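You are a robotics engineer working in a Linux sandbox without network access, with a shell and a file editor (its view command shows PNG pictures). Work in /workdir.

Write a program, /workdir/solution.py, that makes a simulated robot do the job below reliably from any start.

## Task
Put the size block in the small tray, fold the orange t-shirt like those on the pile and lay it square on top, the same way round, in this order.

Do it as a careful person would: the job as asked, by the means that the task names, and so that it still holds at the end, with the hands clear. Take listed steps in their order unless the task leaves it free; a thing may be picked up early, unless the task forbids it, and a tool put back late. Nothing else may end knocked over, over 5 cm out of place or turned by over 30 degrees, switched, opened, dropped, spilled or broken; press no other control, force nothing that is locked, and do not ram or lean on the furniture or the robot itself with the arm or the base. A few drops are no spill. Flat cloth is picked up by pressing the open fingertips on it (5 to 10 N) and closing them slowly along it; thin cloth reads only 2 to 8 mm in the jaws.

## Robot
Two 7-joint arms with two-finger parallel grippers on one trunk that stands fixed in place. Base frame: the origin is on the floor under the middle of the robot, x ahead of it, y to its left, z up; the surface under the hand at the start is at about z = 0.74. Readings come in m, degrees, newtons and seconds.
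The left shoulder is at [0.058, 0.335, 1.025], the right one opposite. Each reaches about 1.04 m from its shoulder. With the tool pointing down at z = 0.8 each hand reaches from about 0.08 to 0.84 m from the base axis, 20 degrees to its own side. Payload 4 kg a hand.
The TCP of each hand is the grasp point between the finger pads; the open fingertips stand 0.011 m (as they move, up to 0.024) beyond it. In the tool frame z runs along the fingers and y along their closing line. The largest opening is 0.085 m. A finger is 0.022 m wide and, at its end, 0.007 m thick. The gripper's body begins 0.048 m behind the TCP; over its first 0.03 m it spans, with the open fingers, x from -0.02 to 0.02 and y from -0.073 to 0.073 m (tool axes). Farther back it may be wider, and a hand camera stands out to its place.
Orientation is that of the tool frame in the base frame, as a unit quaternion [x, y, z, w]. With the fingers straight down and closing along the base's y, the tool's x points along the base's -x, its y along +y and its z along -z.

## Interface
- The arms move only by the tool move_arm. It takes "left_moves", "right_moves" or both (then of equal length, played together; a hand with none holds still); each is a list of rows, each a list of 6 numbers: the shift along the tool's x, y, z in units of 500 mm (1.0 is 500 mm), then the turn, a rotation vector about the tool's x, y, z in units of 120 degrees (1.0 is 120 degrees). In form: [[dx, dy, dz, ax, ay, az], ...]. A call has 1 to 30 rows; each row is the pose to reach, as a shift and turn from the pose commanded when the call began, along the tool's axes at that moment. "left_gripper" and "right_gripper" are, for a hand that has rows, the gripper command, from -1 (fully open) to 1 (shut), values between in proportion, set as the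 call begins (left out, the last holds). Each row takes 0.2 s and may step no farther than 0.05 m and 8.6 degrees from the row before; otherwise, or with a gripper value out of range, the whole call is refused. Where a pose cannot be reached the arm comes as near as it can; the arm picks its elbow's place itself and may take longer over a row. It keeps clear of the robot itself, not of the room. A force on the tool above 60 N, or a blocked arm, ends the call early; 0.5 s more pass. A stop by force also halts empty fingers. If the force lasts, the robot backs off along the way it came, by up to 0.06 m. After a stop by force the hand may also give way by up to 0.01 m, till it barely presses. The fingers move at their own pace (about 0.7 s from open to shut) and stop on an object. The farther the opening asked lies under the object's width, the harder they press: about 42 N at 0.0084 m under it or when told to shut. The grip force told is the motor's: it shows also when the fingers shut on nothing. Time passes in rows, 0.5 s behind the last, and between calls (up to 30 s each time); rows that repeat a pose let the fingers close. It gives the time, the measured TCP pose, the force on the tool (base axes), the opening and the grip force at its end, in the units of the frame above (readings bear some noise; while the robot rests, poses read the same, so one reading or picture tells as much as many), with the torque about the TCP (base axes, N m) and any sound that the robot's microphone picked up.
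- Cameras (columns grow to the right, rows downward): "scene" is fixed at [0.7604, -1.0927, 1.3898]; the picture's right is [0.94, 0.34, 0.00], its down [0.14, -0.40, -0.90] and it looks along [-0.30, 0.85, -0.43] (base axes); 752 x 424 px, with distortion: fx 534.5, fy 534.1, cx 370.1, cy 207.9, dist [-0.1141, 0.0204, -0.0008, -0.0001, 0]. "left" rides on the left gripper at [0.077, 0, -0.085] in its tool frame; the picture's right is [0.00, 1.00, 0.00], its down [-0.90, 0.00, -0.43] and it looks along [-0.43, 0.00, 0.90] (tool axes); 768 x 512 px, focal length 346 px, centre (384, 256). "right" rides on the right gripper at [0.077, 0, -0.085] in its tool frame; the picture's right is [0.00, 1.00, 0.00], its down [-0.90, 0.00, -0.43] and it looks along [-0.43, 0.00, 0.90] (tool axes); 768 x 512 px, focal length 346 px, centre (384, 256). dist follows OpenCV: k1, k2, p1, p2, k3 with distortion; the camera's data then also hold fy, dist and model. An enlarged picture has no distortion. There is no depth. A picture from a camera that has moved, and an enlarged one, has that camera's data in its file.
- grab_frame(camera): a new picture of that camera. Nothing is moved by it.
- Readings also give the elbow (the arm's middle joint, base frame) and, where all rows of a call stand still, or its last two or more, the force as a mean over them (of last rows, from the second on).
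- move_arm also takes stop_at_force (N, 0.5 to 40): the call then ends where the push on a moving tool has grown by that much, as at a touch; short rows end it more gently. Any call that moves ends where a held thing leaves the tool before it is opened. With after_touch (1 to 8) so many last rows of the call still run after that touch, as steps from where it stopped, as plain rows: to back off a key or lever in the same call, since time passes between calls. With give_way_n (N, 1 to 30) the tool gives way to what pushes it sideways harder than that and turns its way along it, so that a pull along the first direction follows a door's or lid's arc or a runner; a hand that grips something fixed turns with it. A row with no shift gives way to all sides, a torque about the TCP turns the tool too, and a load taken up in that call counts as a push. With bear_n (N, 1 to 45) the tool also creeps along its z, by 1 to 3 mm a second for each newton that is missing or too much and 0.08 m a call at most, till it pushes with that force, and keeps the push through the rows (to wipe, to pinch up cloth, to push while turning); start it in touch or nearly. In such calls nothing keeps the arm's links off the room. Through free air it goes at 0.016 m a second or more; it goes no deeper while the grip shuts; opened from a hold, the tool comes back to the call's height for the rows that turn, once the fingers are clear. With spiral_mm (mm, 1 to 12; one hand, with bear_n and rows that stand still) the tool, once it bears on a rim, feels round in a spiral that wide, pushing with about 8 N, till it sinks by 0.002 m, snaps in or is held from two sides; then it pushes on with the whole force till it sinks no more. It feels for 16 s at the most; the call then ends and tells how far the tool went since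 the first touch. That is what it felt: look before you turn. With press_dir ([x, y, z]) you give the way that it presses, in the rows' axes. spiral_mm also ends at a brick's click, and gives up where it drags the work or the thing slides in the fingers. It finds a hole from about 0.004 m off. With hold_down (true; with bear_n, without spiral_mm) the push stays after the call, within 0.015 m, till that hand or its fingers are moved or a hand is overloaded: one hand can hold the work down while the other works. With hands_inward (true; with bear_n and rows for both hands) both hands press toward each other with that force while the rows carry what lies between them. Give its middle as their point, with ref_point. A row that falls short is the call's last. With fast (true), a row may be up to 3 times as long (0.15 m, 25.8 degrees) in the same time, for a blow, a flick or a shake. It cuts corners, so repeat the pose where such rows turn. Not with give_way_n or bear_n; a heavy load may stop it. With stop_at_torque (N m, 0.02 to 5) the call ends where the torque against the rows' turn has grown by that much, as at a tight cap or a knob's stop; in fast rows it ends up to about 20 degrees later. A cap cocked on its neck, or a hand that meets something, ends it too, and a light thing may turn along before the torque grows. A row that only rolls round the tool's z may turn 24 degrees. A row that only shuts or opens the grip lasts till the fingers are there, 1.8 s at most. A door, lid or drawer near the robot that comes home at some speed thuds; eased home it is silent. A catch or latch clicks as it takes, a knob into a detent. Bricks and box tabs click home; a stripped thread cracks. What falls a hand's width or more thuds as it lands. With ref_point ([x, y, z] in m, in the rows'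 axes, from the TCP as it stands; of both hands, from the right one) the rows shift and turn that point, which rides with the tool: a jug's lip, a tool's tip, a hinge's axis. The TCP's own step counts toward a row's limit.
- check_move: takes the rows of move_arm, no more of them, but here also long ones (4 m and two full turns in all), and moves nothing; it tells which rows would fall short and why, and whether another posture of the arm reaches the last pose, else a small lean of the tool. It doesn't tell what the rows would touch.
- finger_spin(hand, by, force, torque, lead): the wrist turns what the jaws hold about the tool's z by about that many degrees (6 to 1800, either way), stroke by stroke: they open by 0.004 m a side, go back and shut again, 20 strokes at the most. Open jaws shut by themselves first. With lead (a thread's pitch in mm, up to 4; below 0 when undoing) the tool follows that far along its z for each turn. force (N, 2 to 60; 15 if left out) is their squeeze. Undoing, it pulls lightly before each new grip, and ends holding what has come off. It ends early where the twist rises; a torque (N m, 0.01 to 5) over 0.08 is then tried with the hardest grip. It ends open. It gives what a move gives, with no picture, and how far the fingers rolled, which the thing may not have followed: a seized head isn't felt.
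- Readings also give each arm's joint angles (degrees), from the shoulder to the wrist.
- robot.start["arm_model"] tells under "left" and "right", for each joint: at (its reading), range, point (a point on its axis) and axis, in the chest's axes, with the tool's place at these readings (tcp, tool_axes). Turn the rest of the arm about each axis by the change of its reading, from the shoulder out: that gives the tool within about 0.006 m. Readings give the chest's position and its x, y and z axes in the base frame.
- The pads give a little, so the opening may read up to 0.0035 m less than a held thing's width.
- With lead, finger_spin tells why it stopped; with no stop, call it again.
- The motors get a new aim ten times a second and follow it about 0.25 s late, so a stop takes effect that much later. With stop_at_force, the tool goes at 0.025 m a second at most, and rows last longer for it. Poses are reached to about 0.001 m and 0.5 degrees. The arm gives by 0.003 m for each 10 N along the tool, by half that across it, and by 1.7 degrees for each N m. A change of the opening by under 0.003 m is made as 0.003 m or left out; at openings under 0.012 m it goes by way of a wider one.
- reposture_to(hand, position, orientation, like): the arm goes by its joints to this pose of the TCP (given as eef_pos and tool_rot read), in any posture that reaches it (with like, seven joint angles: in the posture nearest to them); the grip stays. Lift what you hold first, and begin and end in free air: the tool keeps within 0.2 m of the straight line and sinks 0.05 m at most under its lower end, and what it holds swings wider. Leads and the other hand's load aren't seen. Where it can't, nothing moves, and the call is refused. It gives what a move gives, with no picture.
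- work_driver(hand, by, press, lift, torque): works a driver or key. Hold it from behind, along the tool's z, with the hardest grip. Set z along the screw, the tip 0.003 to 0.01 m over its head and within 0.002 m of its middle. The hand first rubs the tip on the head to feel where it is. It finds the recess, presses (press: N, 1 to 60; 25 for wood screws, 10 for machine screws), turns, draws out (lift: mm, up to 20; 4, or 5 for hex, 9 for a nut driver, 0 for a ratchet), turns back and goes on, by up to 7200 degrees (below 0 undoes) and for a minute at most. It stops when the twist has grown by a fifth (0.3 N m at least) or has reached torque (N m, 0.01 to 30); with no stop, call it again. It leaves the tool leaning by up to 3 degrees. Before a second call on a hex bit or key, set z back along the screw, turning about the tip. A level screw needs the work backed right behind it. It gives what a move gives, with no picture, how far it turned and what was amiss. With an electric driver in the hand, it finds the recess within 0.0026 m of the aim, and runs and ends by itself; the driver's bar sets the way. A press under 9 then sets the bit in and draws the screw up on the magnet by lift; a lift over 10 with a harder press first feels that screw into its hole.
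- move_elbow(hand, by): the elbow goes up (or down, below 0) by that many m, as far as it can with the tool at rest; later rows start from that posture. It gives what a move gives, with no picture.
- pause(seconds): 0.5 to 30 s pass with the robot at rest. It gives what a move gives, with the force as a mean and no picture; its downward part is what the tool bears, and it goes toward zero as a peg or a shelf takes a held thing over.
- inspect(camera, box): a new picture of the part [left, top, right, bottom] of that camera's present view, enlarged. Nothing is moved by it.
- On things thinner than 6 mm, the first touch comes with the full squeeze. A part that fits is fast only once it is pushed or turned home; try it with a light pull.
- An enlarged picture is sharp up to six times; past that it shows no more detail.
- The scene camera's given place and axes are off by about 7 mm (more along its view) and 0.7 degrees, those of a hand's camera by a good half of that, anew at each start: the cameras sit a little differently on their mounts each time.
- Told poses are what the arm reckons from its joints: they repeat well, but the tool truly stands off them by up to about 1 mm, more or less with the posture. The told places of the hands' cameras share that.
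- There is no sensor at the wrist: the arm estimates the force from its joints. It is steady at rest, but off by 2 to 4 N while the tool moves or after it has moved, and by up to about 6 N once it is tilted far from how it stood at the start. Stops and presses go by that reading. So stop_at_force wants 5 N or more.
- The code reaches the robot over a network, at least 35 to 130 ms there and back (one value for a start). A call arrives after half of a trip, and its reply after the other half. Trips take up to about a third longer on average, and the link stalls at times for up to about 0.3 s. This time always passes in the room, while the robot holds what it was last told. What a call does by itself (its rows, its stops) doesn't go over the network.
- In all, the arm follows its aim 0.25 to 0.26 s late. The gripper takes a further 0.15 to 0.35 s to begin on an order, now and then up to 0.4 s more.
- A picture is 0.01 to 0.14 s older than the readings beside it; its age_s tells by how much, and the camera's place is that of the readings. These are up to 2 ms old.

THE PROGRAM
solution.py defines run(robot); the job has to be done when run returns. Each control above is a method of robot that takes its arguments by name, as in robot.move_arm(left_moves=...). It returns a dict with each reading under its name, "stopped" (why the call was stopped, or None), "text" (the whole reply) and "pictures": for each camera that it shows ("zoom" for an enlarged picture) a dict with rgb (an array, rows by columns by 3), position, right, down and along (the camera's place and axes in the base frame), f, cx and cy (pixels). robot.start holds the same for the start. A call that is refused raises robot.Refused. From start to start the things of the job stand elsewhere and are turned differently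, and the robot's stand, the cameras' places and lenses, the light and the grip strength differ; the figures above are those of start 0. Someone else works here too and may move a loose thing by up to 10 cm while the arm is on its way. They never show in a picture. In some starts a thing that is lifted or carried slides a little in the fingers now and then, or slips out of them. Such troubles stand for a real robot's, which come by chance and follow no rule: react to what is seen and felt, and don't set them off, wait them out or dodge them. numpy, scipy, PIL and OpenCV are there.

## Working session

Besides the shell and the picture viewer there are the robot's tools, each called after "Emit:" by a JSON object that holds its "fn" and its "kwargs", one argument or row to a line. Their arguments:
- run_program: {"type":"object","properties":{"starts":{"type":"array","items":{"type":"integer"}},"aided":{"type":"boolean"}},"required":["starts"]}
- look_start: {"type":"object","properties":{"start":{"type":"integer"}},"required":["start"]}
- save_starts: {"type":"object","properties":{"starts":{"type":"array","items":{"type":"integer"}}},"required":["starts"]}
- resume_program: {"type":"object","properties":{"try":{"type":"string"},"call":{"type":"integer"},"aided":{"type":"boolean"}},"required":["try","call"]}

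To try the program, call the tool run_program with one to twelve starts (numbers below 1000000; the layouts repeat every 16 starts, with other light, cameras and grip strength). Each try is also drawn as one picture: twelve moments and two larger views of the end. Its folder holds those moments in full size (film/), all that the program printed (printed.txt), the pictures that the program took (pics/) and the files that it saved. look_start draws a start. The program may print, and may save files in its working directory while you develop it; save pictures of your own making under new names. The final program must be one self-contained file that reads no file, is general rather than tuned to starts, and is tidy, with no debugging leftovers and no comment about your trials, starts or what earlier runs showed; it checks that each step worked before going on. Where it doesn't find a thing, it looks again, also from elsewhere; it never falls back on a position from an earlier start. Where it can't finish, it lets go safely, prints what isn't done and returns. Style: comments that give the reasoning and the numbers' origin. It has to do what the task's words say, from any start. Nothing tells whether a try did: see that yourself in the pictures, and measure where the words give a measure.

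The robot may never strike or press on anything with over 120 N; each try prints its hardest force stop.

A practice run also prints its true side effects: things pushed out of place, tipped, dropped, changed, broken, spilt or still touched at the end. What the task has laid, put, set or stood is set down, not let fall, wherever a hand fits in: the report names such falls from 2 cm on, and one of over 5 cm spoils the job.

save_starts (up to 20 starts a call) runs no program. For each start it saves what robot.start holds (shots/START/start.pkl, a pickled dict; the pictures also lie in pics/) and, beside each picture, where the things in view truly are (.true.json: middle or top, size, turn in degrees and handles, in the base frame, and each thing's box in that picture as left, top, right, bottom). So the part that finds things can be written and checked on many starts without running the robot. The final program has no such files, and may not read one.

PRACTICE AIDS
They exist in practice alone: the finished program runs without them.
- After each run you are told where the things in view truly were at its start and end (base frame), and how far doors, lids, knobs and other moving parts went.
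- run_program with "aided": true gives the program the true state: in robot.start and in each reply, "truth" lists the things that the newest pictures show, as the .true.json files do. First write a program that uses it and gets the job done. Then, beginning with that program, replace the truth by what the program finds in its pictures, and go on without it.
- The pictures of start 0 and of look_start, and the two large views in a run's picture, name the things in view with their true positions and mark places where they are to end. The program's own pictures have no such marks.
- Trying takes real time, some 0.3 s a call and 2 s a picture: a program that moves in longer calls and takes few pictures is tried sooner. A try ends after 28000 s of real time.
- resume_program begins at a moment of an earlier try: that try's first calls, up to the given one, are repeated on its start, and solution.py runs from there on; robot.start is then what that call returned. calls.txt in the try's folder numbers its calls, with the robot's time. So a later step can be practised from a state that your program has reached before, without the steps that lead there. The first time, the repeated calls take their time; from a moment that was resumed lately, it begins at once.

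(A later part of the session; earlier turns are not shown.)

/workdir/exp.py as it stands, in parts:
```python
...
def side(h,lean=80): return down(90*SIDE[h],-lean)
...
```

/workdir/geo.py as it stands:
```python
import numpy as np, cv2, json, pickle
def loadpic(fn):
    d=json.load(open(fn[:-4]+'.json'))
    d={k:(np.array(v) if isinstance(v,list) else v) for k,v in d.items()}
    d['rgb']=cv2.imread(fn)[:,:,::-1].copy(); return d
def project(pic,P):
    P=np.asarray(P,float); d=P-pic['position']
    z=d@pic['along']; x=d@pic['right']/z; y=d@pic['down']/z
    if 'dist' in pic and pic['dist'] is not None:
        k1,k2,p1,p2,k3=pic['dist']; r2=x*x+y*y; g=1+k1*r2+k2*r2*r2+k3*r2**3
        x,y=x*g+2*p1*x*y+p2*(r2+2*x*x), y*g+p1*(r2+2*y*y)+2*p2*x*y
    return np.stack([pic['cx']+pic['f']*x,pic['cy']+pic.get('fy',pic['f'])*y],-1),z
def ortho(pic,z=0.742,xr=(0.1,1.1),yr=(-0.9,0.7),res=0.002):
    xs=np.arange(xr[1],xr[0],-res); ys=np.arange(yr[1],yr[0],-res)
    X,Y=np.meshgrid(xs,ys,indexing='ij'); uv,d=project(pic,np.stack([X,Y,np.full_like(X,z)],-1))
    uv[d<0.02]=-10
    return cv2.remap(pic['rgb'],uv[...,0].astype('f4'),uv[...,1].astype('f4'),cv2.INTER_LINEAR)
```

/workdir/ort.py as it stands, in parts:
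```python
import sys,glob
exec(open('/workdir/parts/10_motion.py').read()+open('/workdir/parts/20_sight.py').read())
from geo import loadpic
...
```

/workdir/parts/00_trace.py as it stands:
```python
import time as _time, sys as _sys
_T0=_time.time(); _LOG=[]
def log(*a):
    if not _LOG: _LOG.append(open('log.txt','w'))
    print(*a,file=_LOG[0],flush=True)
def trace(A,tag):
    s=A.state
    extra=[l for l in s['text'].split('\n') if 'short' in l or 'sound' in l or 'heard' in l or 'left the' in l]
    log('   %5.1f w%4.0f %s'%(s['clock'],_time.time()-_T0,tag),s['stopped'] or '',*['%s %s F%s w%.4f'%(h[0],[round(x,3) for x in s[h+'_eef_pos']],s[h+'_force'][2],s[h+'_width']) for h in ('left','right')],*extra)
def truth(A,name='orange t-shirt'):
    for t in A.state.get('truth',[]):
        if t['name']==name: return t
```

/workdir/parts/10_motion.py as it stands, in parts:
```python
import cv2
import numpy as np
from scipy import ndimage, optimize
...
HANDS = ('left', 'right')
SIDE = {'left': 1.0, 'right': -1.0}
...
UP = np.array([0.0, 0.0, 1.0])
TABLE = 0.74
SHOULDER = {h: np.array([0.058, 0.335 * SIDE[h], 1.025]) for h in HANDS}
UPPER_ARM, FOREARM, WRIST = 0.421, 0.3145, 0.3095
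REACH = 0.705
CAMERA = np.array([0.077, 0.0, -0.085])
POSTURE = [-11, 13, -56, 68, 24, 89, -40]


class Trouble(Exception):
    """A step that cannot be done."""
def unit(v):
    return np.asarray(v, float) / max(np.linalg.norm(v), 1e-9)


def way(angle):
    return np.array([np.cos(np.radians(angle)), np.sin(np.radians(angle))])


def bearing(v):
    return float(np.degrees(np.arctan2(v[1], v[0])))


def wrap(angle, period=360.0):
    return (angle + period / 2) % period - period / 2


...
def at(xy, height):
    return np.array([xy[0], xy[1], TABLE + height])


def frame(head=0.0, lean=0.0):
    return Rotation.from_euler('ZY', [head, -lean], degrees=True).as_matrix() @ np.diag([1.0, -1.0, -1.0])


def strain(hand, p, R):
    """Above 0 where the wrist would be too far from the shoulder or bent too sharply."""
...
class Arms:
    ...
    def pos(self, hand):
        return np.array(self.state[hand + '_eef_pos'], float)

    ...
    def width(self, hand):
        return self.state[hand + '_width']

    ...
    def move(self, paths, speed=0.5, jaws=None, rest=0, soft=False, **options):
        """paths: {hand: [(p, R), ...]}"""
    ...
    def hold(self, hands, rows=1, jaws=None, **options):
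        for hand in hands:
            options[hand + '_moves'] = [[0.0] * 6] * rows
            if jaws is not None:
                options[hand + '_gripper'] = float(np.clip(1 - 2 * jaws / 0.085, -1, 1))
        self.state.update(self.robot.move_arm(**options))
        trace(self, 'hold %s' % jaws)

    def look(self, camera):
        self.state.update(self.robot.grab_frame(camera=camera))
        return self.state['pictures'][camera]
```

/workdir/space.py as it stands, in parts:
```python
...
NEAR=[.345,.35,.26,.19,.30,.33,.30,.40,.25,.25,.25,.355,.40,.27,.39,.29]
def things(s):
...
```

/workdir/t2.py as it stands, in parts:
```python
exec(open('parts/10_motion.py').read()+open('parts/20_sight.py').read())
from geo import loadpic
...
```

View /workdir/v/a.png

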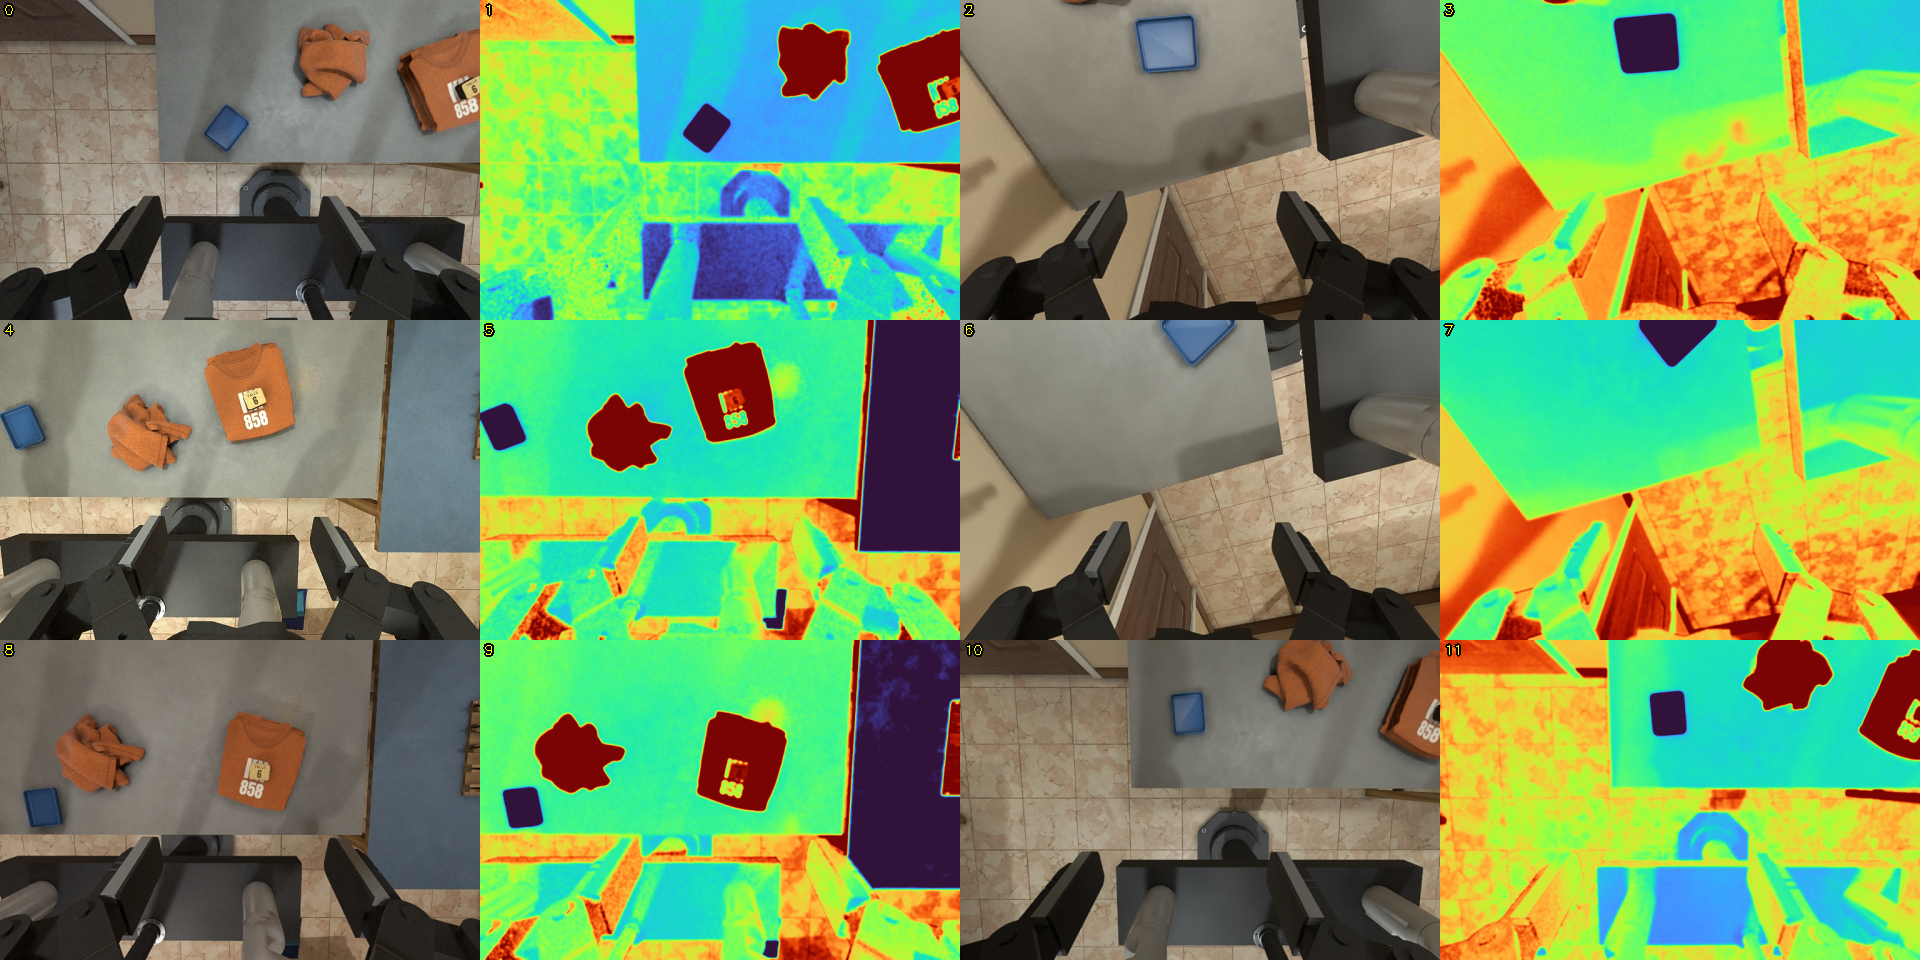

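```bash
cd /workdir && mkdir -p old && cp -r parts old/parts_exp && cat > parts/20_sight.py <<'E'


# ---------------------------------------------------------------- sight

# Pictures are laid onto a map of the table with 2 mm cells, about a pixel from the survey height.
# It covers all that the arms can reach.
CELL = 0.002
MAP_CORNER = np.array([1.12, 0.8])
GRID = MAP_CORNER - CELL * np.moveaxis(np.indices((520, 900)), 0, -1)


def cells(xy):
    """(column, row) in the map."""
    return ((MAP_CORNER - np.asarray(xy, float)) / CELL)[..., ::-1]


def sample(layer, xy):
    return ndimage.map_coordinates(layer, np.moveaxis(cells(xy), -1, 0)[::-1], order=1, mode='nearest')


def filled(polygon):
    corners = np.round(cells(polygon) * 8).astype(np.int32)
    return cv2.fillPoly(np.zeros(GRID.shape[:2], np.uint8), [corners], 1, shift=3) > 0


def hull(points):
    return cv2.convexHull(np.asarray(points, np.float32))[:, 0].astype(float)


def outside(mask):
    """Distance to the mask's outline, below 0 inside."""
    out, within = (cv2.distanceTransform(m.astype(np.uint8), cv2.DIST_L2, 5).clip(0, 999) for m in (~mask, mask))
    return (out - within - 0.5 * np.sign(out - within)) * CELL


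def grown(mask, by):
    return outside(mask) < by


def area(mask):
    return np.count_nonzero(mask) * CELL ** 2


def largest(mask, least):
    """The largest patch of the mask, its holes filled; None if it covers under `least` m^2."""
    labels, count = ndimage.label(mask)
    if count:
        patch = labels == 1 + np.bincount(labels.ravel())[1:].argmax()
        if area(patch) >= least:
            return ndimage.binary_fill_holes(patch)
    return None


def outline(mask):
    found = cv2.findContours(mask.astype(np.uint8), cv2.RETR_EXTERNAL, cv2.CHAIN_APPROX_NONE)[0]
    return MAP_CORNER - CELL * max(found, key=len)[:, 0, ::-1]


class Box:
    """A rectangle seen from above; half holds its half sizes along and across its bearing."""

    def __init__(self, centre, angle, half):
        self.centre, self.angle, self.half = np.array(centre, float), float(angle), np.array(half, float)
        self.axes = np.array([way(angle), way(angle + 90)])

    @classmethod
    def fit(cls, mask):
        """The rectangle that most of the outline lies on, with its bearing along the longer side."""
        points = outline(mask)
        centre, size, angle = cv2.minAreaRect(points.astype(np.float32))
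        best = optimize.least_squares(lambda q: cls(q[:2], q[2] * 500, q[3:]).distance(points),
                                      [*centre, angle / 500, size[0] / 2, size[1] / 2], loss='cauchy', f_scale=0.003).x
        box = cls(best[:2], best[2] * 500, best[3:] + CELL / 2)
        return box if box.half[0] >= box.half[1] else box.facing(box.angle + 90)

    def facing(self, angle):
        """The same rectangle, with that one of its four bearings which is nearest to the angle."""
        quarters = round(wrap(angle - self.angle) / 90)
        return Box(self.centre, wrap(self.angle + 90 * quarters), self.half[::-1] if quarters % 2 else self.half)

    def point(self, along, aside=0.0):
        return self.centre + np.array([along, aside]) @ self.axes

    def local(self, xy):
        return (np.asarray(xy) - self.centre) @ self.axes.T

    def corners(self, margin=0.0):
        return self.centre + np.array([[1, 1], [1, -1], [-1, -1], [-1, 1]]) * (self.half + margin) @ self.axes

    def distance(self, xy):
        return (np.abs(self.local(xy)) - self.half).max(-1)


class View:
    """One picture of a hand's camera, split into layers that are above 0 where their colour shows."""

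    def __init__(self, picture, jaws, grey=None):
        self.eye = np.array(picture['position'], float)
        lens = np.array([[picture['f'], 0, picture['cx']], [0, picture['f'], picture['cy']], [0, 0, 1]], float)
        self.projection = lens @ np.array([picture['right'], picture['down'], picture['along']], float)
        rgb = cv2.GaussianBlur(np.asarray(picture['rgb'])[..., :3].astype(np.float32), (0, 0), 0.7) + 1
        rows, columns = np.indices(rgb.shape[:2])
        down, aside = (rows - picture['cy']) / picture['f'], np.abs(columns - picture['cx']) / picture['f']
        # The fingers fill the lower part of the picture; wide open, they leave a gap in the middle.
        clear = (down < 0.12) | (aside < 0.27) & (down < 0.55) if jaws > 0.08 else down < 0.07
        # The table is grey, so its colour tells the camera's cast.
        if grey is None:
            pale = (down < 0.07) & (aside < 0.5) & (rgb.min(-1) > 0.65 * rgb.max(-1))
            grey = np.median(rgb[pale], axis=0) if pale.any() else np.full(3, 128, np.float32)
        self.grey = grey
        r, g, b = np.moveaxis(rgb / grey, -1, 0)
        warm, red = (r - b) / (r + b), (r - g) / (r + g)
        # The cloth reads warm 0.48 and red 0.28, the table 0, floor and wall warm 0.1 and more.
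        # Each threshold lies half way, where the edge between two colours is.
        self.layers = {
            'clear': clear - 0.5,
            'orange': np.minimum(red / 0.15, warm / 0.24) - 1,
            'yellow': np.minimum(warm - 0.14, g - b - 0.58 * (r - b)),
            'blue': -warm - 0.14,
            'white': np.minimum(0.24 - warm, b - 0.8),
            'bare': np.minimum(0.055 - np.abs(cv2.blur(warm, (3, 3))), g - 0.35)}

    def plan(self, layer, height):
        """Where on the map the layer shows, if it lies that high above the table."""
        ground = np.column_stack([[0, -CELL, 0], [-CELL, 0, 0], at(MAP_CORNER, height) - self.eye])
        return cv2.warpPerspective(self.layers[layer].astype(np.float32), self.projection @ ground, GRID.shape[1::-1],
                                   flags=cv2.INTER_LINEAR | cv2.WARP_INVERSE_MAP, borderValue=-1) > 0

    def shadow(self, points, top, height):
        """The part of the map at that height which an upright prism hides from this camera."""
        spread = (self.eye[2] - TABLE - height) / (self.eye[2] - TABLE - top)
        return filled(hull(np.vstack([points, self.eye[:2] + spread * (points - self.eye[:2])])))


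def merged(views, layer, height, hidden=None):
    """What the views show of a layer. Two cameras disagree by some mm; their outlines are averaged."""
    seen = [v.plan('clear', height) for v in views]
    if hidden is not None:
        seen = [s & ~v.shadow(*hidden, height) for s, v in zip(seen, views)]
    masks = [v.plan(layer, height) & s for s, v in zip(seen, views)]
    anywhere = np.any(masks, axis=0)
    return sum(outside(np.where(s, m, anywhere)) for s, m in zip(seen, masks)) < 0


def table_top(views):
    """The table, whose edges run along the base's axes: scanned outward from under the hands."""
    seen = np.sum([v.plan('clear', 0) for v in views], axis=0)
    top = np.sum([v.plan('clear', 0) & (v.plan('bare', 0) | v.plan('orange', 0) | v.plan('blue', 0)) for v in views], axis=0)
    middle = np.mean([v.eye[:2] for v in views], axis=0) + [0.08, -0.1]
    column, row = cells(middle).astype(int)

    def run(share, start):
        off = np.flatnonzero(np.r_[True, share < 0.6, True]) - 1
        return off[off < start].max() + 0.5, off[off > start].min() - 0.5

    columns, rows = slice(column - 175, column + 175), slice(row - 50, row + 50)
    far, near = MAP_CORNER[0] - CELL * np.array(run(top[:, columns].sum(1) / seen[:, columns].sum(1).clip(1), row))
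    left, right = MAP_CORNER[1] - CELL * np.array(run(top[rows].sum(0) / seen[rows].sum(0).clip(1), column))
    return Box([(far + near) / 2, (left + right) / 2], 0, [(far - near) / 2, (left - right) / 2])
E
cat > parts/30_hands.py <<'E'


# ---------------------------------------------------------------- handling cloth

TIPS = 0.024  # The fingertips stand this far beyond the TCP when the jaws are half open or less.
JAWS = 0.04


def stances(hand, xy, heads, height=TIPS, least=20):
    """Those heads from which the hand gets to xy, each with the least lean that it needs.

    The lean of 20 degrees brings the camera in over the fingers, away from the wall and the other hand.
    """
    for head in wrap(np.asarray(heads, float)):
        if HEADS[0] <= head * SIDE[hand] <= HEADS[1]:
            for lean in range(least, 65, 5):
                if strain(hand, at(xy, height), frame(head, lean)) <= 0:
                    yield head, lean
                    break


def stance(hand, xy, edge, slack=45.0):
    """(head, lean) for a pinch at xy whose jaws close as squarely as they can across an edge of that bearing."""
    offs = np.arange(-slack, slack + 1, 7.5)
    found = list(stances(hand, xy, np.r_[edge + offs, edge + offs + 180]))
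    if not found:
        raise Trouble('a place on the table is out of reach')
    return min(found, key=lambda s: abs(wrap(s[0] - edge, 180)) + 0.7 * s[1] + 0.08 * abs(s[0] + 30 * SIDE[hand]))


def pinch(arms, grips, jaws=JAWS, thick=0.004):
    """Presses the open fingertips on the cloth with 7 N and shuts them along it. grips: {hand: (xy, R)}"""
    arms.move({h: [(at(xy, 0.10), R)] for h, (xy, R) in grips.items()}, jaws=dict.fromkeys(grips, jaws))
    arms.move({h: [(at(xy, TIPS + thick + 0.003), R)] for h, (xy, R) in grips.items()}, speed=0.2)
    press = unit(sum(R.T @ -UP for _, R in grips.values())).tolist()
    arms.hold(grips, rows=5, bear_n=7, press_dir=press)
    arms.hold(grips, jaws=0.0, bear_n=7, press_dir=press)
    check_hold(arms, grips)


def check_hold(arms, hands):
    """Cloth reads 2 mm or more in the jaws, and empty jaws next to nothing."""
    if any(arms.width(h) < 0.001 for h in hands):
        raise Trouble('the cloth is not in the fingers')


def carry(arms, paths, **options):
    """Moves hands that hold cloth; a call ends by itself where the cloth slips out."""
    if not arms.move(paths, **options) and arms.state['stopped']:
        raise Trouble('a move with the cloth was cut short (%s)' % arms.state['stopped'])
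    check_hold(arms, paths)


def release(arms, hands, jaws=0.025):
    """Opens just enough to let go, so that the fingers don't spread the cloth, and draws them out upward."""
    arms.hold(hands, jaws=jaws)
    arms.move({h: [(arms.pos(h) + 0.07 * UP, None)] for h in hands}, speed=0.2)
E
cat > t1.py <<'E'
exec(''.join(open('parts/%s.py'%n).read() for n in ('10_motion','20_sight')))
from geo import loadpic
from space import NEAR,things
import time
for s in (0,1,2,4,6,12):
    t0=time.time()
    V=[View(loadpic(f'runs/006_start{s}/pics/{n}.png'),0.085) for n in ('002_left','003_right')]
    b=table_top(V); print(s,NEAR[s],np.round(b.centre-b.half,3),np.round(b.centre+b.half,3),[v.grey for v in V],time.time()-t0)
    on=filled(b.corners())
    t=Box.fit(largest(merged(V,'blue',0.016)&on,0.003)); T=things(s); print('  tray',t.centre.round(3),round(wrap(t.angle,180)),t.half.round(3)*2,T['small tray']['centre'],T['small tray']['yaw'])
    hs=np.arange(0.01,0.14,0.005); o=[area(V[0].plan('yellow',h)&V[1].plan('yellow',h)&on) for h in hs]; h=hs[np.argmax(o)]
    t=Box.fit(largest(merged(V,'yellow',h)&on,0.0005)); print('  block',h,t.centre.round(3),round(wrap(t.angle,180)),t.half.round(3)*2,T['size block']['centre'],T['size block']['yaw'],time.time()-t0)
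E
python t1.py
```

```text
0 0.345 [ 0.353 -0.747] [0.805 0.459] [array([118.55847, 118.362  , 112.45364], dtype=float32), array([117.87605 , 114.780266, 104.22911 ], dtype=float32)] 0.2441575527191162
  tray [0.45  0.261] -37 [0.114 0.096] [0.448, 0.259, 0.748] -38.0
  block 0.07999999999999999 [ 0.554 -0.363] -59 [0.05 0.04] [0.549, -0.363, 0.811] -60.0 0.5423791408538818
1 0.35 [ 0.353 -0.635] [0.805 0.559] [array([107.44392, 101.70692,  92.82974], dtype=float32), array([127.144455, 115.93822 , 102.37445 ], dtype=float32)] 0.21845746040344238
  tray [0.514 0.411] 18 [0.112 0.092] [0.512, 0.411, 0.748] 18.0
  block 0.07999999999999999 [ 0.525 -0.313] 74 [0.05 0.04] [0.522, -0.317, 0.811] -107.0 0.5333695411682129
2 0.26 [ 0.251 -0.651] [0.805 0.561] [array([132.06659, 125.8116 , 114.96133], dtype=float32), array([121.178566, 114.37844 , 104.920006], dtype=float32)] 0.21465754508972168
  tray [0.334 0.295] 6 [0.116 0.096] [0.333, 0.297, 0.748] 6.0
  block 0.06499999999999999 [ 0.435 -0.332] 85 [0.05 0.04] [0.434, -0.326, 0.811] -96.0 0.5300955772399902
4 0.3 [ 0.309 -0.687] [0.809 0.511] [array([114.140495, 106.68997 ,  96.37167 ], dtype=float32), array([122.09798 , 115.52385 , 107.623184], dtype=float32)] 0.21607112884521484
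  tray [0.574 0.352] 17 [0.112 0.094] [0.57, 0.349, 0.748] 17.0
  block 0.07499999999999998 [ 0.54  -0.336] -70 [0.05 0.04] [0.534, -0.341, 0.811] -69.0 0.5355434417724609
6 0.3 [ 0.307 -0.687] [0.805 0.513] [array([134.63654 , 130.54935 , 115.201035], dtype=float32), array([159.43124, 160.31534, 144.18561], dtype=float32)] 0.21550798416137695
  tray [0.507 0.344] 21 [0.112 0.096] [0.505, 0.349, 0.748] 20.0
  block 0.06999999999999999 [ 0.569 -0.319] -67 [0.05 0.04] [0.57, -0.316, 0.811] -66.0 0.5402941703796387
12 0.4 [ 0.395 -0.781] [0.805 0.421] [array([122.9486 , 118.13586, 104.61075], dtype=float32), array([140.96063 , 131.08997 , 115.913826], dtype=float32)] 0.21687006950378418
  tray [0.602 0.245] 4 [0.112 0.094] [0.607, 0.243, 0.748] 5.0Traceback (most recent call last):
  File "/workdir/t1.py", line 12, in <module>
    t=Box.fit(largest(merged(V,'yellow',h)&on,0.0005)); print('  block',h,t.centre.round(3),round(wrap(t.angle,180)),t.half.round(3)*2,T['size block']['centre'],T['size block']['yaw'],time.time()-t0)
  File "<string>", line 224, in fit
  File "<string>", line 210, in outline
AttributeError: 'NoneType' object has no attribute 'astype'
```

```bash
cd /workdir && python - <<'E'
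s=open('parts/10_motion.py').read()
s=s.replace("POSTURE = [-11, 13, -56, 68, 24, 89, -40]\n","POSTURE = [-11, 13, -56, 68, 24, 89, -40]\nHEADS = (-150, 100)\n")
s=s.replace('''    def look(self, camera):
        self.state.update(self.robot.grab_frame(camera=camera))
        return self.state['pictures'][camera]''','''    def repose(self, hand, p, R):
        self.state.update(self.robot.reposture_to(hand=hand, position=p.tolist(), like=POSTURE,
                                                  orientation=Rotation.from_matrix(R).as_quat().tolist()))
        trace(self, 'repose')
''')
open('parts/10_motion.py','w').write(s)
E
cat > parts/40_bench.py <<'E'


# ---------------------------------------------------------------- the table and the hard things on it

RIM = 0.016  # Height of the tray.
BLOCK = 0.018  # Thickness of the block.
LANE = 0.30  # Half the shirt's span over the sleeves, and 3 cm to spare.


def camera_pose(xy, height, head=0.0, lean=22.0):
    """The TCP's pose that puts the hand's camera above xy."""
    R = frame(head, lean)
    return at(xy, height) - R @ CAMERA, R


class Bench:
    """Looks at the table, and handles the block and the tray."""

    def __init__(self, robot):
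        self.arms = Arms(robot)
        self.grey = {}
        self.table = self.on_table = self.pile = self.pile_top = self.tray_home = None

    @property
    def near(self):
        return self.table.centre[0] - self.table.half[0]

    @property
    def lane(self):
        """y of the line along which the shirt is worked: as near to the pile as the sleeves allow."""
        return self.pile.corners()[:, 1].max() + 0.01 + LANE

    def view(self, hand):
        self.arms.state.update(self.arms.robot.grab_frame(camera=hand))
        view = View(self.arms.state['pictures'][hand], self.arms.width(hand), self.grey.get(hand))
        self.grey[hand] = view.grey
        return view

    def survey(self, y, ahead=0.2, height=0.58, lean=22.0):
        """Both cameras look down from either side of y, so far ahead of the table's near edge."""
        self.arms.rise(HANDS)
        self.arms.move({h: [camera_pose([self.near + ahead, y + 0.14 * SIDE[h]], height, 0, lean)] for h in HANDS},
                       jaws=dict.fromkeys(HANDS, OPEN), rest=1)
        return [self.view(h) for h in HANDS]

    def stand_by(self, hand):
        """The pose in which a hand leaves the table to the other."""
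        return np.array([0.38, 0.58 * SIDE[hand], 1.2]), frame(0, 10)

    def sweep(self):
        """Surveys from more and more places, for as long as the caller goes on looking."""
        for aside, ahead in ((-0.12, 0.2), (0.2, 0.2), (-0.3, 0.12), (0.0, 0.3), (0.3, 0.1)):
            yield self.survey(self.table.centre[1] + aside, ahead)

    def get_ready(self):
        """Brings both arms into a posture from which the wrists can turn both ways, and measures the table."""
        arms = self.arms
        poses = {h: camera_pose([0.45, 0.17 * SIDE[h]], 0.62, 0, 20) for h in HANDS}
        arms.move({h: [(np.array([0.42, 0.28 * SIDE[h], 1.2]), None)] for h in HANDS})
        for hand in HANDS:
            arms.repose(hand, *poses[hand])
        views = []
        for lean in (18, 40):
            arms.move({h: [camera_pose([0.45, 0.17 * SIDE[h]], 0.62, 0, lean)] for h in HANDS},
                      jaws=dict.fromkeys(HANDS, OPEN), rest=1)
            views += [self.view(h) for h in HANDS]
        self.table = table_top(views)
        self.on_table = filled(self.table.corners(-0.004))
        log('table', self.table.centre - self.table.half, self.table.centre + self.table.half)
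        if self.table.half.min() < 0.25:
            raise Trouble('the table was not made out')

    def tray_in(self, views):
        blue = largest(merged(views, 'blue', RIM) & self.on_table, 0.002)
        tray = blue is not None and Box.fit(filled(hull(GRID[blue])))
        return tray if tray and 0.035 < tray.half.min() and tray.half.max() < 0.07 else None

    def block_in(self, views, height):
        yellow = largest(merged(views, 'yellow', height) & self.on_table, 0.0006)
        return None if yellow is None else Box.fit(filled(hull(GRID[yellow])))

    def find_tray(self):
        for views in self.sweep():
            tray = self.tray_in(views)
            if tray:
                return tray
        raise Trouble('the tray was not found')

    def find_block(self):
        """The block's top and its height: the one at which both cameras see yellow in the same place."""
        heights = np.arange(0.01, 0.14, 0.005)
        for views in self.sweep():
            shared = [area(views[0].plan('yellow', h) & views[1].plan('yellow', h) & self.on_table) for h in heights]
            height = heights[np.argmax(shared)]
            block = max(shared) > 0.0005 and self.block_in(views, height)
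            if block:
                return block, height
        raise Trouble('the block was not found')

    def close_look(self, hand, xy, height, head, lean, find, behind=0.0):
        """Looks at a thing from 0.2 m above, and follows it until it lies where the last look put it."""
        for _ in range(4):
            self.arms.move({hand: [camera_pose(xy - behind * way(head), height + 0.22, head, lean)]}, rest=1)
            box = find([self.view(hand)])
            log('  close look', xy, box and (box.centre, box.angle, box.half))
            if not box:
                self.arms.move({hand: [camera_pose(xy - 0.15 * way(head), height + 0.42, head, lean)]}, rest=1)
                box = find([self.view(hand)])
                if not box:
                    break
            elif np.linalg.norm(box.centre - xy) < 0.02:
                return box
            xy = box.centre
        raise Trouble('a thing is no longer where it was seen')

    def pick_block(self, block, height, lean):
        """Takes the block by two sides with the right hand. Returns the height of what it lay on."""
        arms, hand = self.arms, 'right'
        head = block.facing(bearing(block.centre - SHOULDER[hand][:2])).angle
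        arms.move({'left': [self.stand_by('left')], hand: [camera_pose(block.centre, height + 0.3, head, lean)]},
                  jaws={hand: OPEN})
        block = self.close_look(hand, block.centre, height, head, lean, lambda v: self.block_in(v, height)).facing(head)
        # The leaning fingertips reach ahead of the TCP; they are to close on the block's middle.
        xy, R = block.point(-0.014 * np.sin(np.radians(lean))), frame(block.angle, lean)
        span = 2 * block.half[1]
        arms.move({hand: [(at(xy, height + 0.04), R)]}, speed=0.2, jaws={hand: span + 0.022})
        arms.move({hand: [(at(xy, max(height - 0.03, 0.012)), R)]}, speed=0.05, stop_at_force=5)
        felt = arms.pos(hand)[2] - TABLE
        arms.move({hand: [(at(xy, felt + 0.006), R)]}, speed=0.05)
        arms.hold([hand], jaws=span - 0.015)
        arms.move({hand: [(at(xy, max(felt, 0.09) + 0.06), R)]}, speed=0.15)
        if abs(arms.width(hand) - span) > 0.011:
            raise Trouble('the block is not in the fingers')
        return felt - 0.019

    def set_block(self, tray, lean):
        """Sets the block down in the tray, lengthwise where the arm's reach allows it."""
        arms, hand = self.arms, 'right'
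        held = arms.width(hand)

        def best_head(tray):
            radial = bearing(tray.centre - SHOULDER[hand][:2])
            heads = [a for a in radial + np.arange(-50, 50, 2.5) if strain(hand, at(tray.centre, 0.025), frame(a, lean)) <= 0]
            return min(heads or [radial], key=lambda a: abs(wrap(a - tray.angle, 90)) + 0.1 * abs(wrap(a - tray.angle - 90, 180)))

        # The way over passes 4 cm above the heap.
        head = best_head(tray)
        arms.move({hand: [(at(tray.centre - 0.11 * way(head), 0.15), frame(head, lean))]}, speed=0.22, soft=True)
        tray = self.close_look(hand, tray.centre, 0.04, head, lean, self.tray_in, behind=0.12)
        head = best_head(tray)
        xy, R = tray.centre - 0.014 * np.sin(np.radians(lean)) * way(head), frame(head, lean)
        arms.move({hand: [(at(xy, 0.13), R), (at(xy, 0.05), R)]}, speed=0.2)
        if arms.width(hand) < 0.01:
            raise Trouble('the block slipped out')
        arms.move({hand: [(at(xy, 0.012), R)]}, speed=0.05, stop_at_force=5)
        release(arms, [hand], held + 0.011)
        return tray

    def block_to_tray(self):
        for _ in range(5):
            try:
                tray = self.find_tray()
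                block, height = self.find_block()
                log('tray', tray.centre, tray.angle, tray.half, 'block', block.centre, block.angle, block.half, height)
                if height < 0.045 and tray.distance(block.corners()).max() < 0.005:
                    return
                # The block stays level, so it is picked with the lean that the far tray will need.
                radial = bearing(tray.centre - SHOULDER['right'][:2])
                lean = min([s[1] + 5 for s in stances('right', tray.centre, [radial], least=30)] + [55])
                ground = self.pick_block(block, height, lean)
                if self.pile is None:
                    self.pile, self.pile_top = block, ground
                self.set_block(tray, lean)
            except Trouble as trouble:
                log('trouble', trouble)
                self.arms.let_go()
        raise Trouble('the block is not in the tray')

    def measure_pile(self):
        """The top shirt's rectangle, with its bearing toward the collar.

        From right above, the lower shirts hide behind the top one. The print lies toward the folded end.
        """
        arms, centre = self.arms, self.pile.centre
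        for ahead, height in ((-0.06, 0.5), (-0.05, 0.45), (-0.1, 0.55), (-0.03, 0.45)):
            arms.rise(HANDS)
            pose = camera_pose(centre + [ahead, 0], height, 0, 16)
            arms.move({'right': [pose], 'left': [camera_pose([0.45, max(centre[1] + 0.35, 0)], 0.58)]},
                      jaws=dict.fromkeys(HANDS, OPEN), rest=1)
            view = self.view('right')
            orange = view.plan('orange', self.pile_top) & view.plan('clear', self.pile_top)
            whole = ndimage.binary_fill_holes(orange)
            # Shrinking by 4 cm parts the pile from cloth that touches it.
            core = largest(grown(whole, -0.04) & (np.linalg.norm(GRID - centre, axis=-1) < 0.15), 0.01)
            if core is None:
                continue
            pile = Box.fit(whole & grown(core, 0.052))
            marks = GRID[view.plan('white', self.pile_top) & (pile.distance(GRID) < -0.02)]
            moved, centre = np.linalg.norm(pile.centre - centre), pile.centre
            log('pile', pile.centre, pile.angle, pile.half, len(marks), marks.mean(0) if len(marks) else 0, self.pile_top)
            if moved < 0.015 and len(marks) > 50:
                self.pile = pile.facing(bearing(pile.centre - marks.mean(0)))
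                self.pile_print = marks
                return
        raise Trouble('the pile was not made out')

    def slide_tray(self, tray, goal):
        """The left hand takes the tray by a wall, beside the block, and slides it to the goal (a Box)."""
        arms, hand = self.arms, 'left'
        arms.rise(HANDS)
        head = bearing(tray.centre - SHOULDER[hand][:2]) / 2
        arms.move({hand: [camera_pose(tray.centre, 0.35, head, 25)], 'right': [self.stand_by('right')]}, jaws={hand: OPEN})
        tray = self.close_look(hand, tray.centre, RIM, head, 25, self.tray_in, behind=0.03)
        block = self.block_in([self.view(hand)], BLOCK + 0.004)
        if not block or tray.distance(block.centre) > 0:
            raise Trouble('the block is not in the tray')
        goal = goal.facing(tray.angle)
        turn, options = wrap(goal.angle - tray.angle), []
        for quarter in range(4):
            here, there = tray.facing(tray.angle + 90 * quarter), goal.facing(goal.angle + 90 * quarter)
            for side, along in itertools.product((-1, 1), (-1, -0.5, 0, 0.5, 1)):
                # The finger is 22 mm wide and stays 12 mm from the corner; the wall is 3 mm thick.
                spot = along * (here.half[0] - 0.028), side * (here.half[1] - 0.002)
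                finger = [here.point(spot[0] + a, spot[1] - side * 0.016) for a in (-0.012, 0, 0.012)]
                leans = [s[1] for box in (here, there) for s in stances(hand, box.point(*spot), [box.angle], least=10)]
                if len(leans) == 2:
                    room = min(block.distance(finger).min(), 0.012)
                    options.append((room - 0.0002 * max(leans) - 0.001 * abs(along), here, there, spot, max(leans)))
        if not options:
            raise Trouble('the tray is out of reach')
        _, here, there, spot, lean = max(options, key=lambda o: o[0])
        log('  tray grip', _, here.angle, spot, lean, turn)
        spot = spot[0] - TIPS * np.sin(np.radians(lean)) * 0.7, spot[1]
        R, grip = frame(here.angle, lean), TIPS + 0.008
        arms.move({hand: [(at(here.point(*spot), 0.11), R), (at(here.point(*spot), grip + 0.022), R)]}, speed=0.2, jaws={hand: 0.018})
        arms.move({hand: [(at(here.point(*spot), grip), R)]}, speed=0.05, stop_at_force=5)
        if arms.pos(hand)[2] - TABLE < grip + 0.005:
            arms.hold([hand], jaws=0.0)
            if arms.width(hand) > 0.0007:
                arms.move({hand: [(at(there.point(*spot), grip + 0.001), frame(there.angle, lean))]}, speed=0.12, soft=True)
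        release(arms, [hand], 0.016)

    def bring_tray(self, goal):
        for _ in range(4):
            tray = self.find_tray()
            log('tray', tray.centre, tray.angle, 'goal', goal.centre, goal.angle)
            if np.linalg.norm(tray.centre - goal.centre) < 0.018 and abs(wrap(tray.angle - goal.angle, 180)) < 12:
                return
            self.slide_tray(tray, goal)
        raise Trouble('the tray could not be slid')

    def make_room(self):
        """Slides the tray out of the place where the shirt will be spread, by as little as will do."""
        tray = self.find_tray()
        x, y = GRID[..., 0] - self.near, GRID[..., 1] - self.lane
        free = outside((y < 0.21) | (y < LANE - 0.01) & (x < 0.33))
        spots = GRID[::5, ::5].reshape(-1, 2)
        corners = spots[:, None] + tray.corners() - tray.centre
        # It stays 1.5 cm inside the table's edges, and leaves the hand 6 cm to the wall.
        fits = (self.table.distance(corners).max(1) < -0.015) & (corners[..., 0].max(1) < self.near + 2 * self.table.half[0] - 0.06)
        room = np.minimum(sample(free, corners).min(1), 0.025)
        best = np.argmax(np.where(fits, room - 0.04 * np.linalg.norm(spots - tray.centre, axis=1), -9))
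        log('lane', self.lane, 'room now', sample(free, tray.corners()).min(), 'then', room[best], spots[best])
        if sample(free, tray.corners()).min() < min(0.005, room[best] - 0.01):
            self.tray_home = tray
            self.bring_tray(Box(spots[best], tray.angle, tray.half))

    def restore_tray(self):
        if self.tray_home:
            self.bring_tray(self.tray_home)
            self.tray_home = None
E
python - <<'E'
s=open('/workdir/parts/10_motion.py').read()
s=s.replace("import cv2\n","import itertools\n\nimport cv2\n",1).replace("TABLE = 0.74\n","TABLE = 0.74\nOPEN = 0.085\n")
s=s.replace('''    def repose(self''','''    def rise(self, hands, height=0.16):
        """Lifts those of the hands that are low straight up, over everything on the table."""
        low = [h for h in hands if self.pos(h)[2] < TABLE + height - 0.03]
        if low:
            self.move({h: [(at(self.pos(h), height), None)] for h in low})

    def let_go(self):
        """Lowers whatever the hands hold until it is borne, opens them and lifts them clear."""
        held = [h for h in HANDS if self.width(h) > 0.001 and self.state[h + '_gripper_force'] > 5]
        if held:
            self.move({h: [(at(self.pos(h), min(0.12, self.pos(h)[2] - TABLE)), None)] for h in held}, speed=0.2)
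            self.move({h: [(at(self.pos(h), 0.03), None)] for h in held}, speed=0.05, stop_at_force=6)
            self.hold(held, jaws=min(OPEN, max(self.width(h) for h in held) + 0.02))
        self.rise(HANDS)

    def repose(self''')
open('/workdir/parts/10_motion.py','w').write(s)
E
cat > parts/x1.py <<'E'


def run(robot):
    np.set_printoptions(precision=3,suppress=True)
    b=Bench(robot)
    try:
        b.get_ready(); b.block_to_tray(); b.measure_pile(); b.make_room(); b.restore_tray()
    except Trouble as t:
        print('TROUBLE',t)
    log('cpu',_time.process_time())
E
cat > mk.sh <<'E'
cat parts/00_trace.py parts/[1-8]*.py parts/${1:-90_run}.py > solution.py; python -m py_compile solution.py; python -m pyflakes solution.py 2>/dev/null
E
sh mk.sh x1
```

```text
(no output)
```

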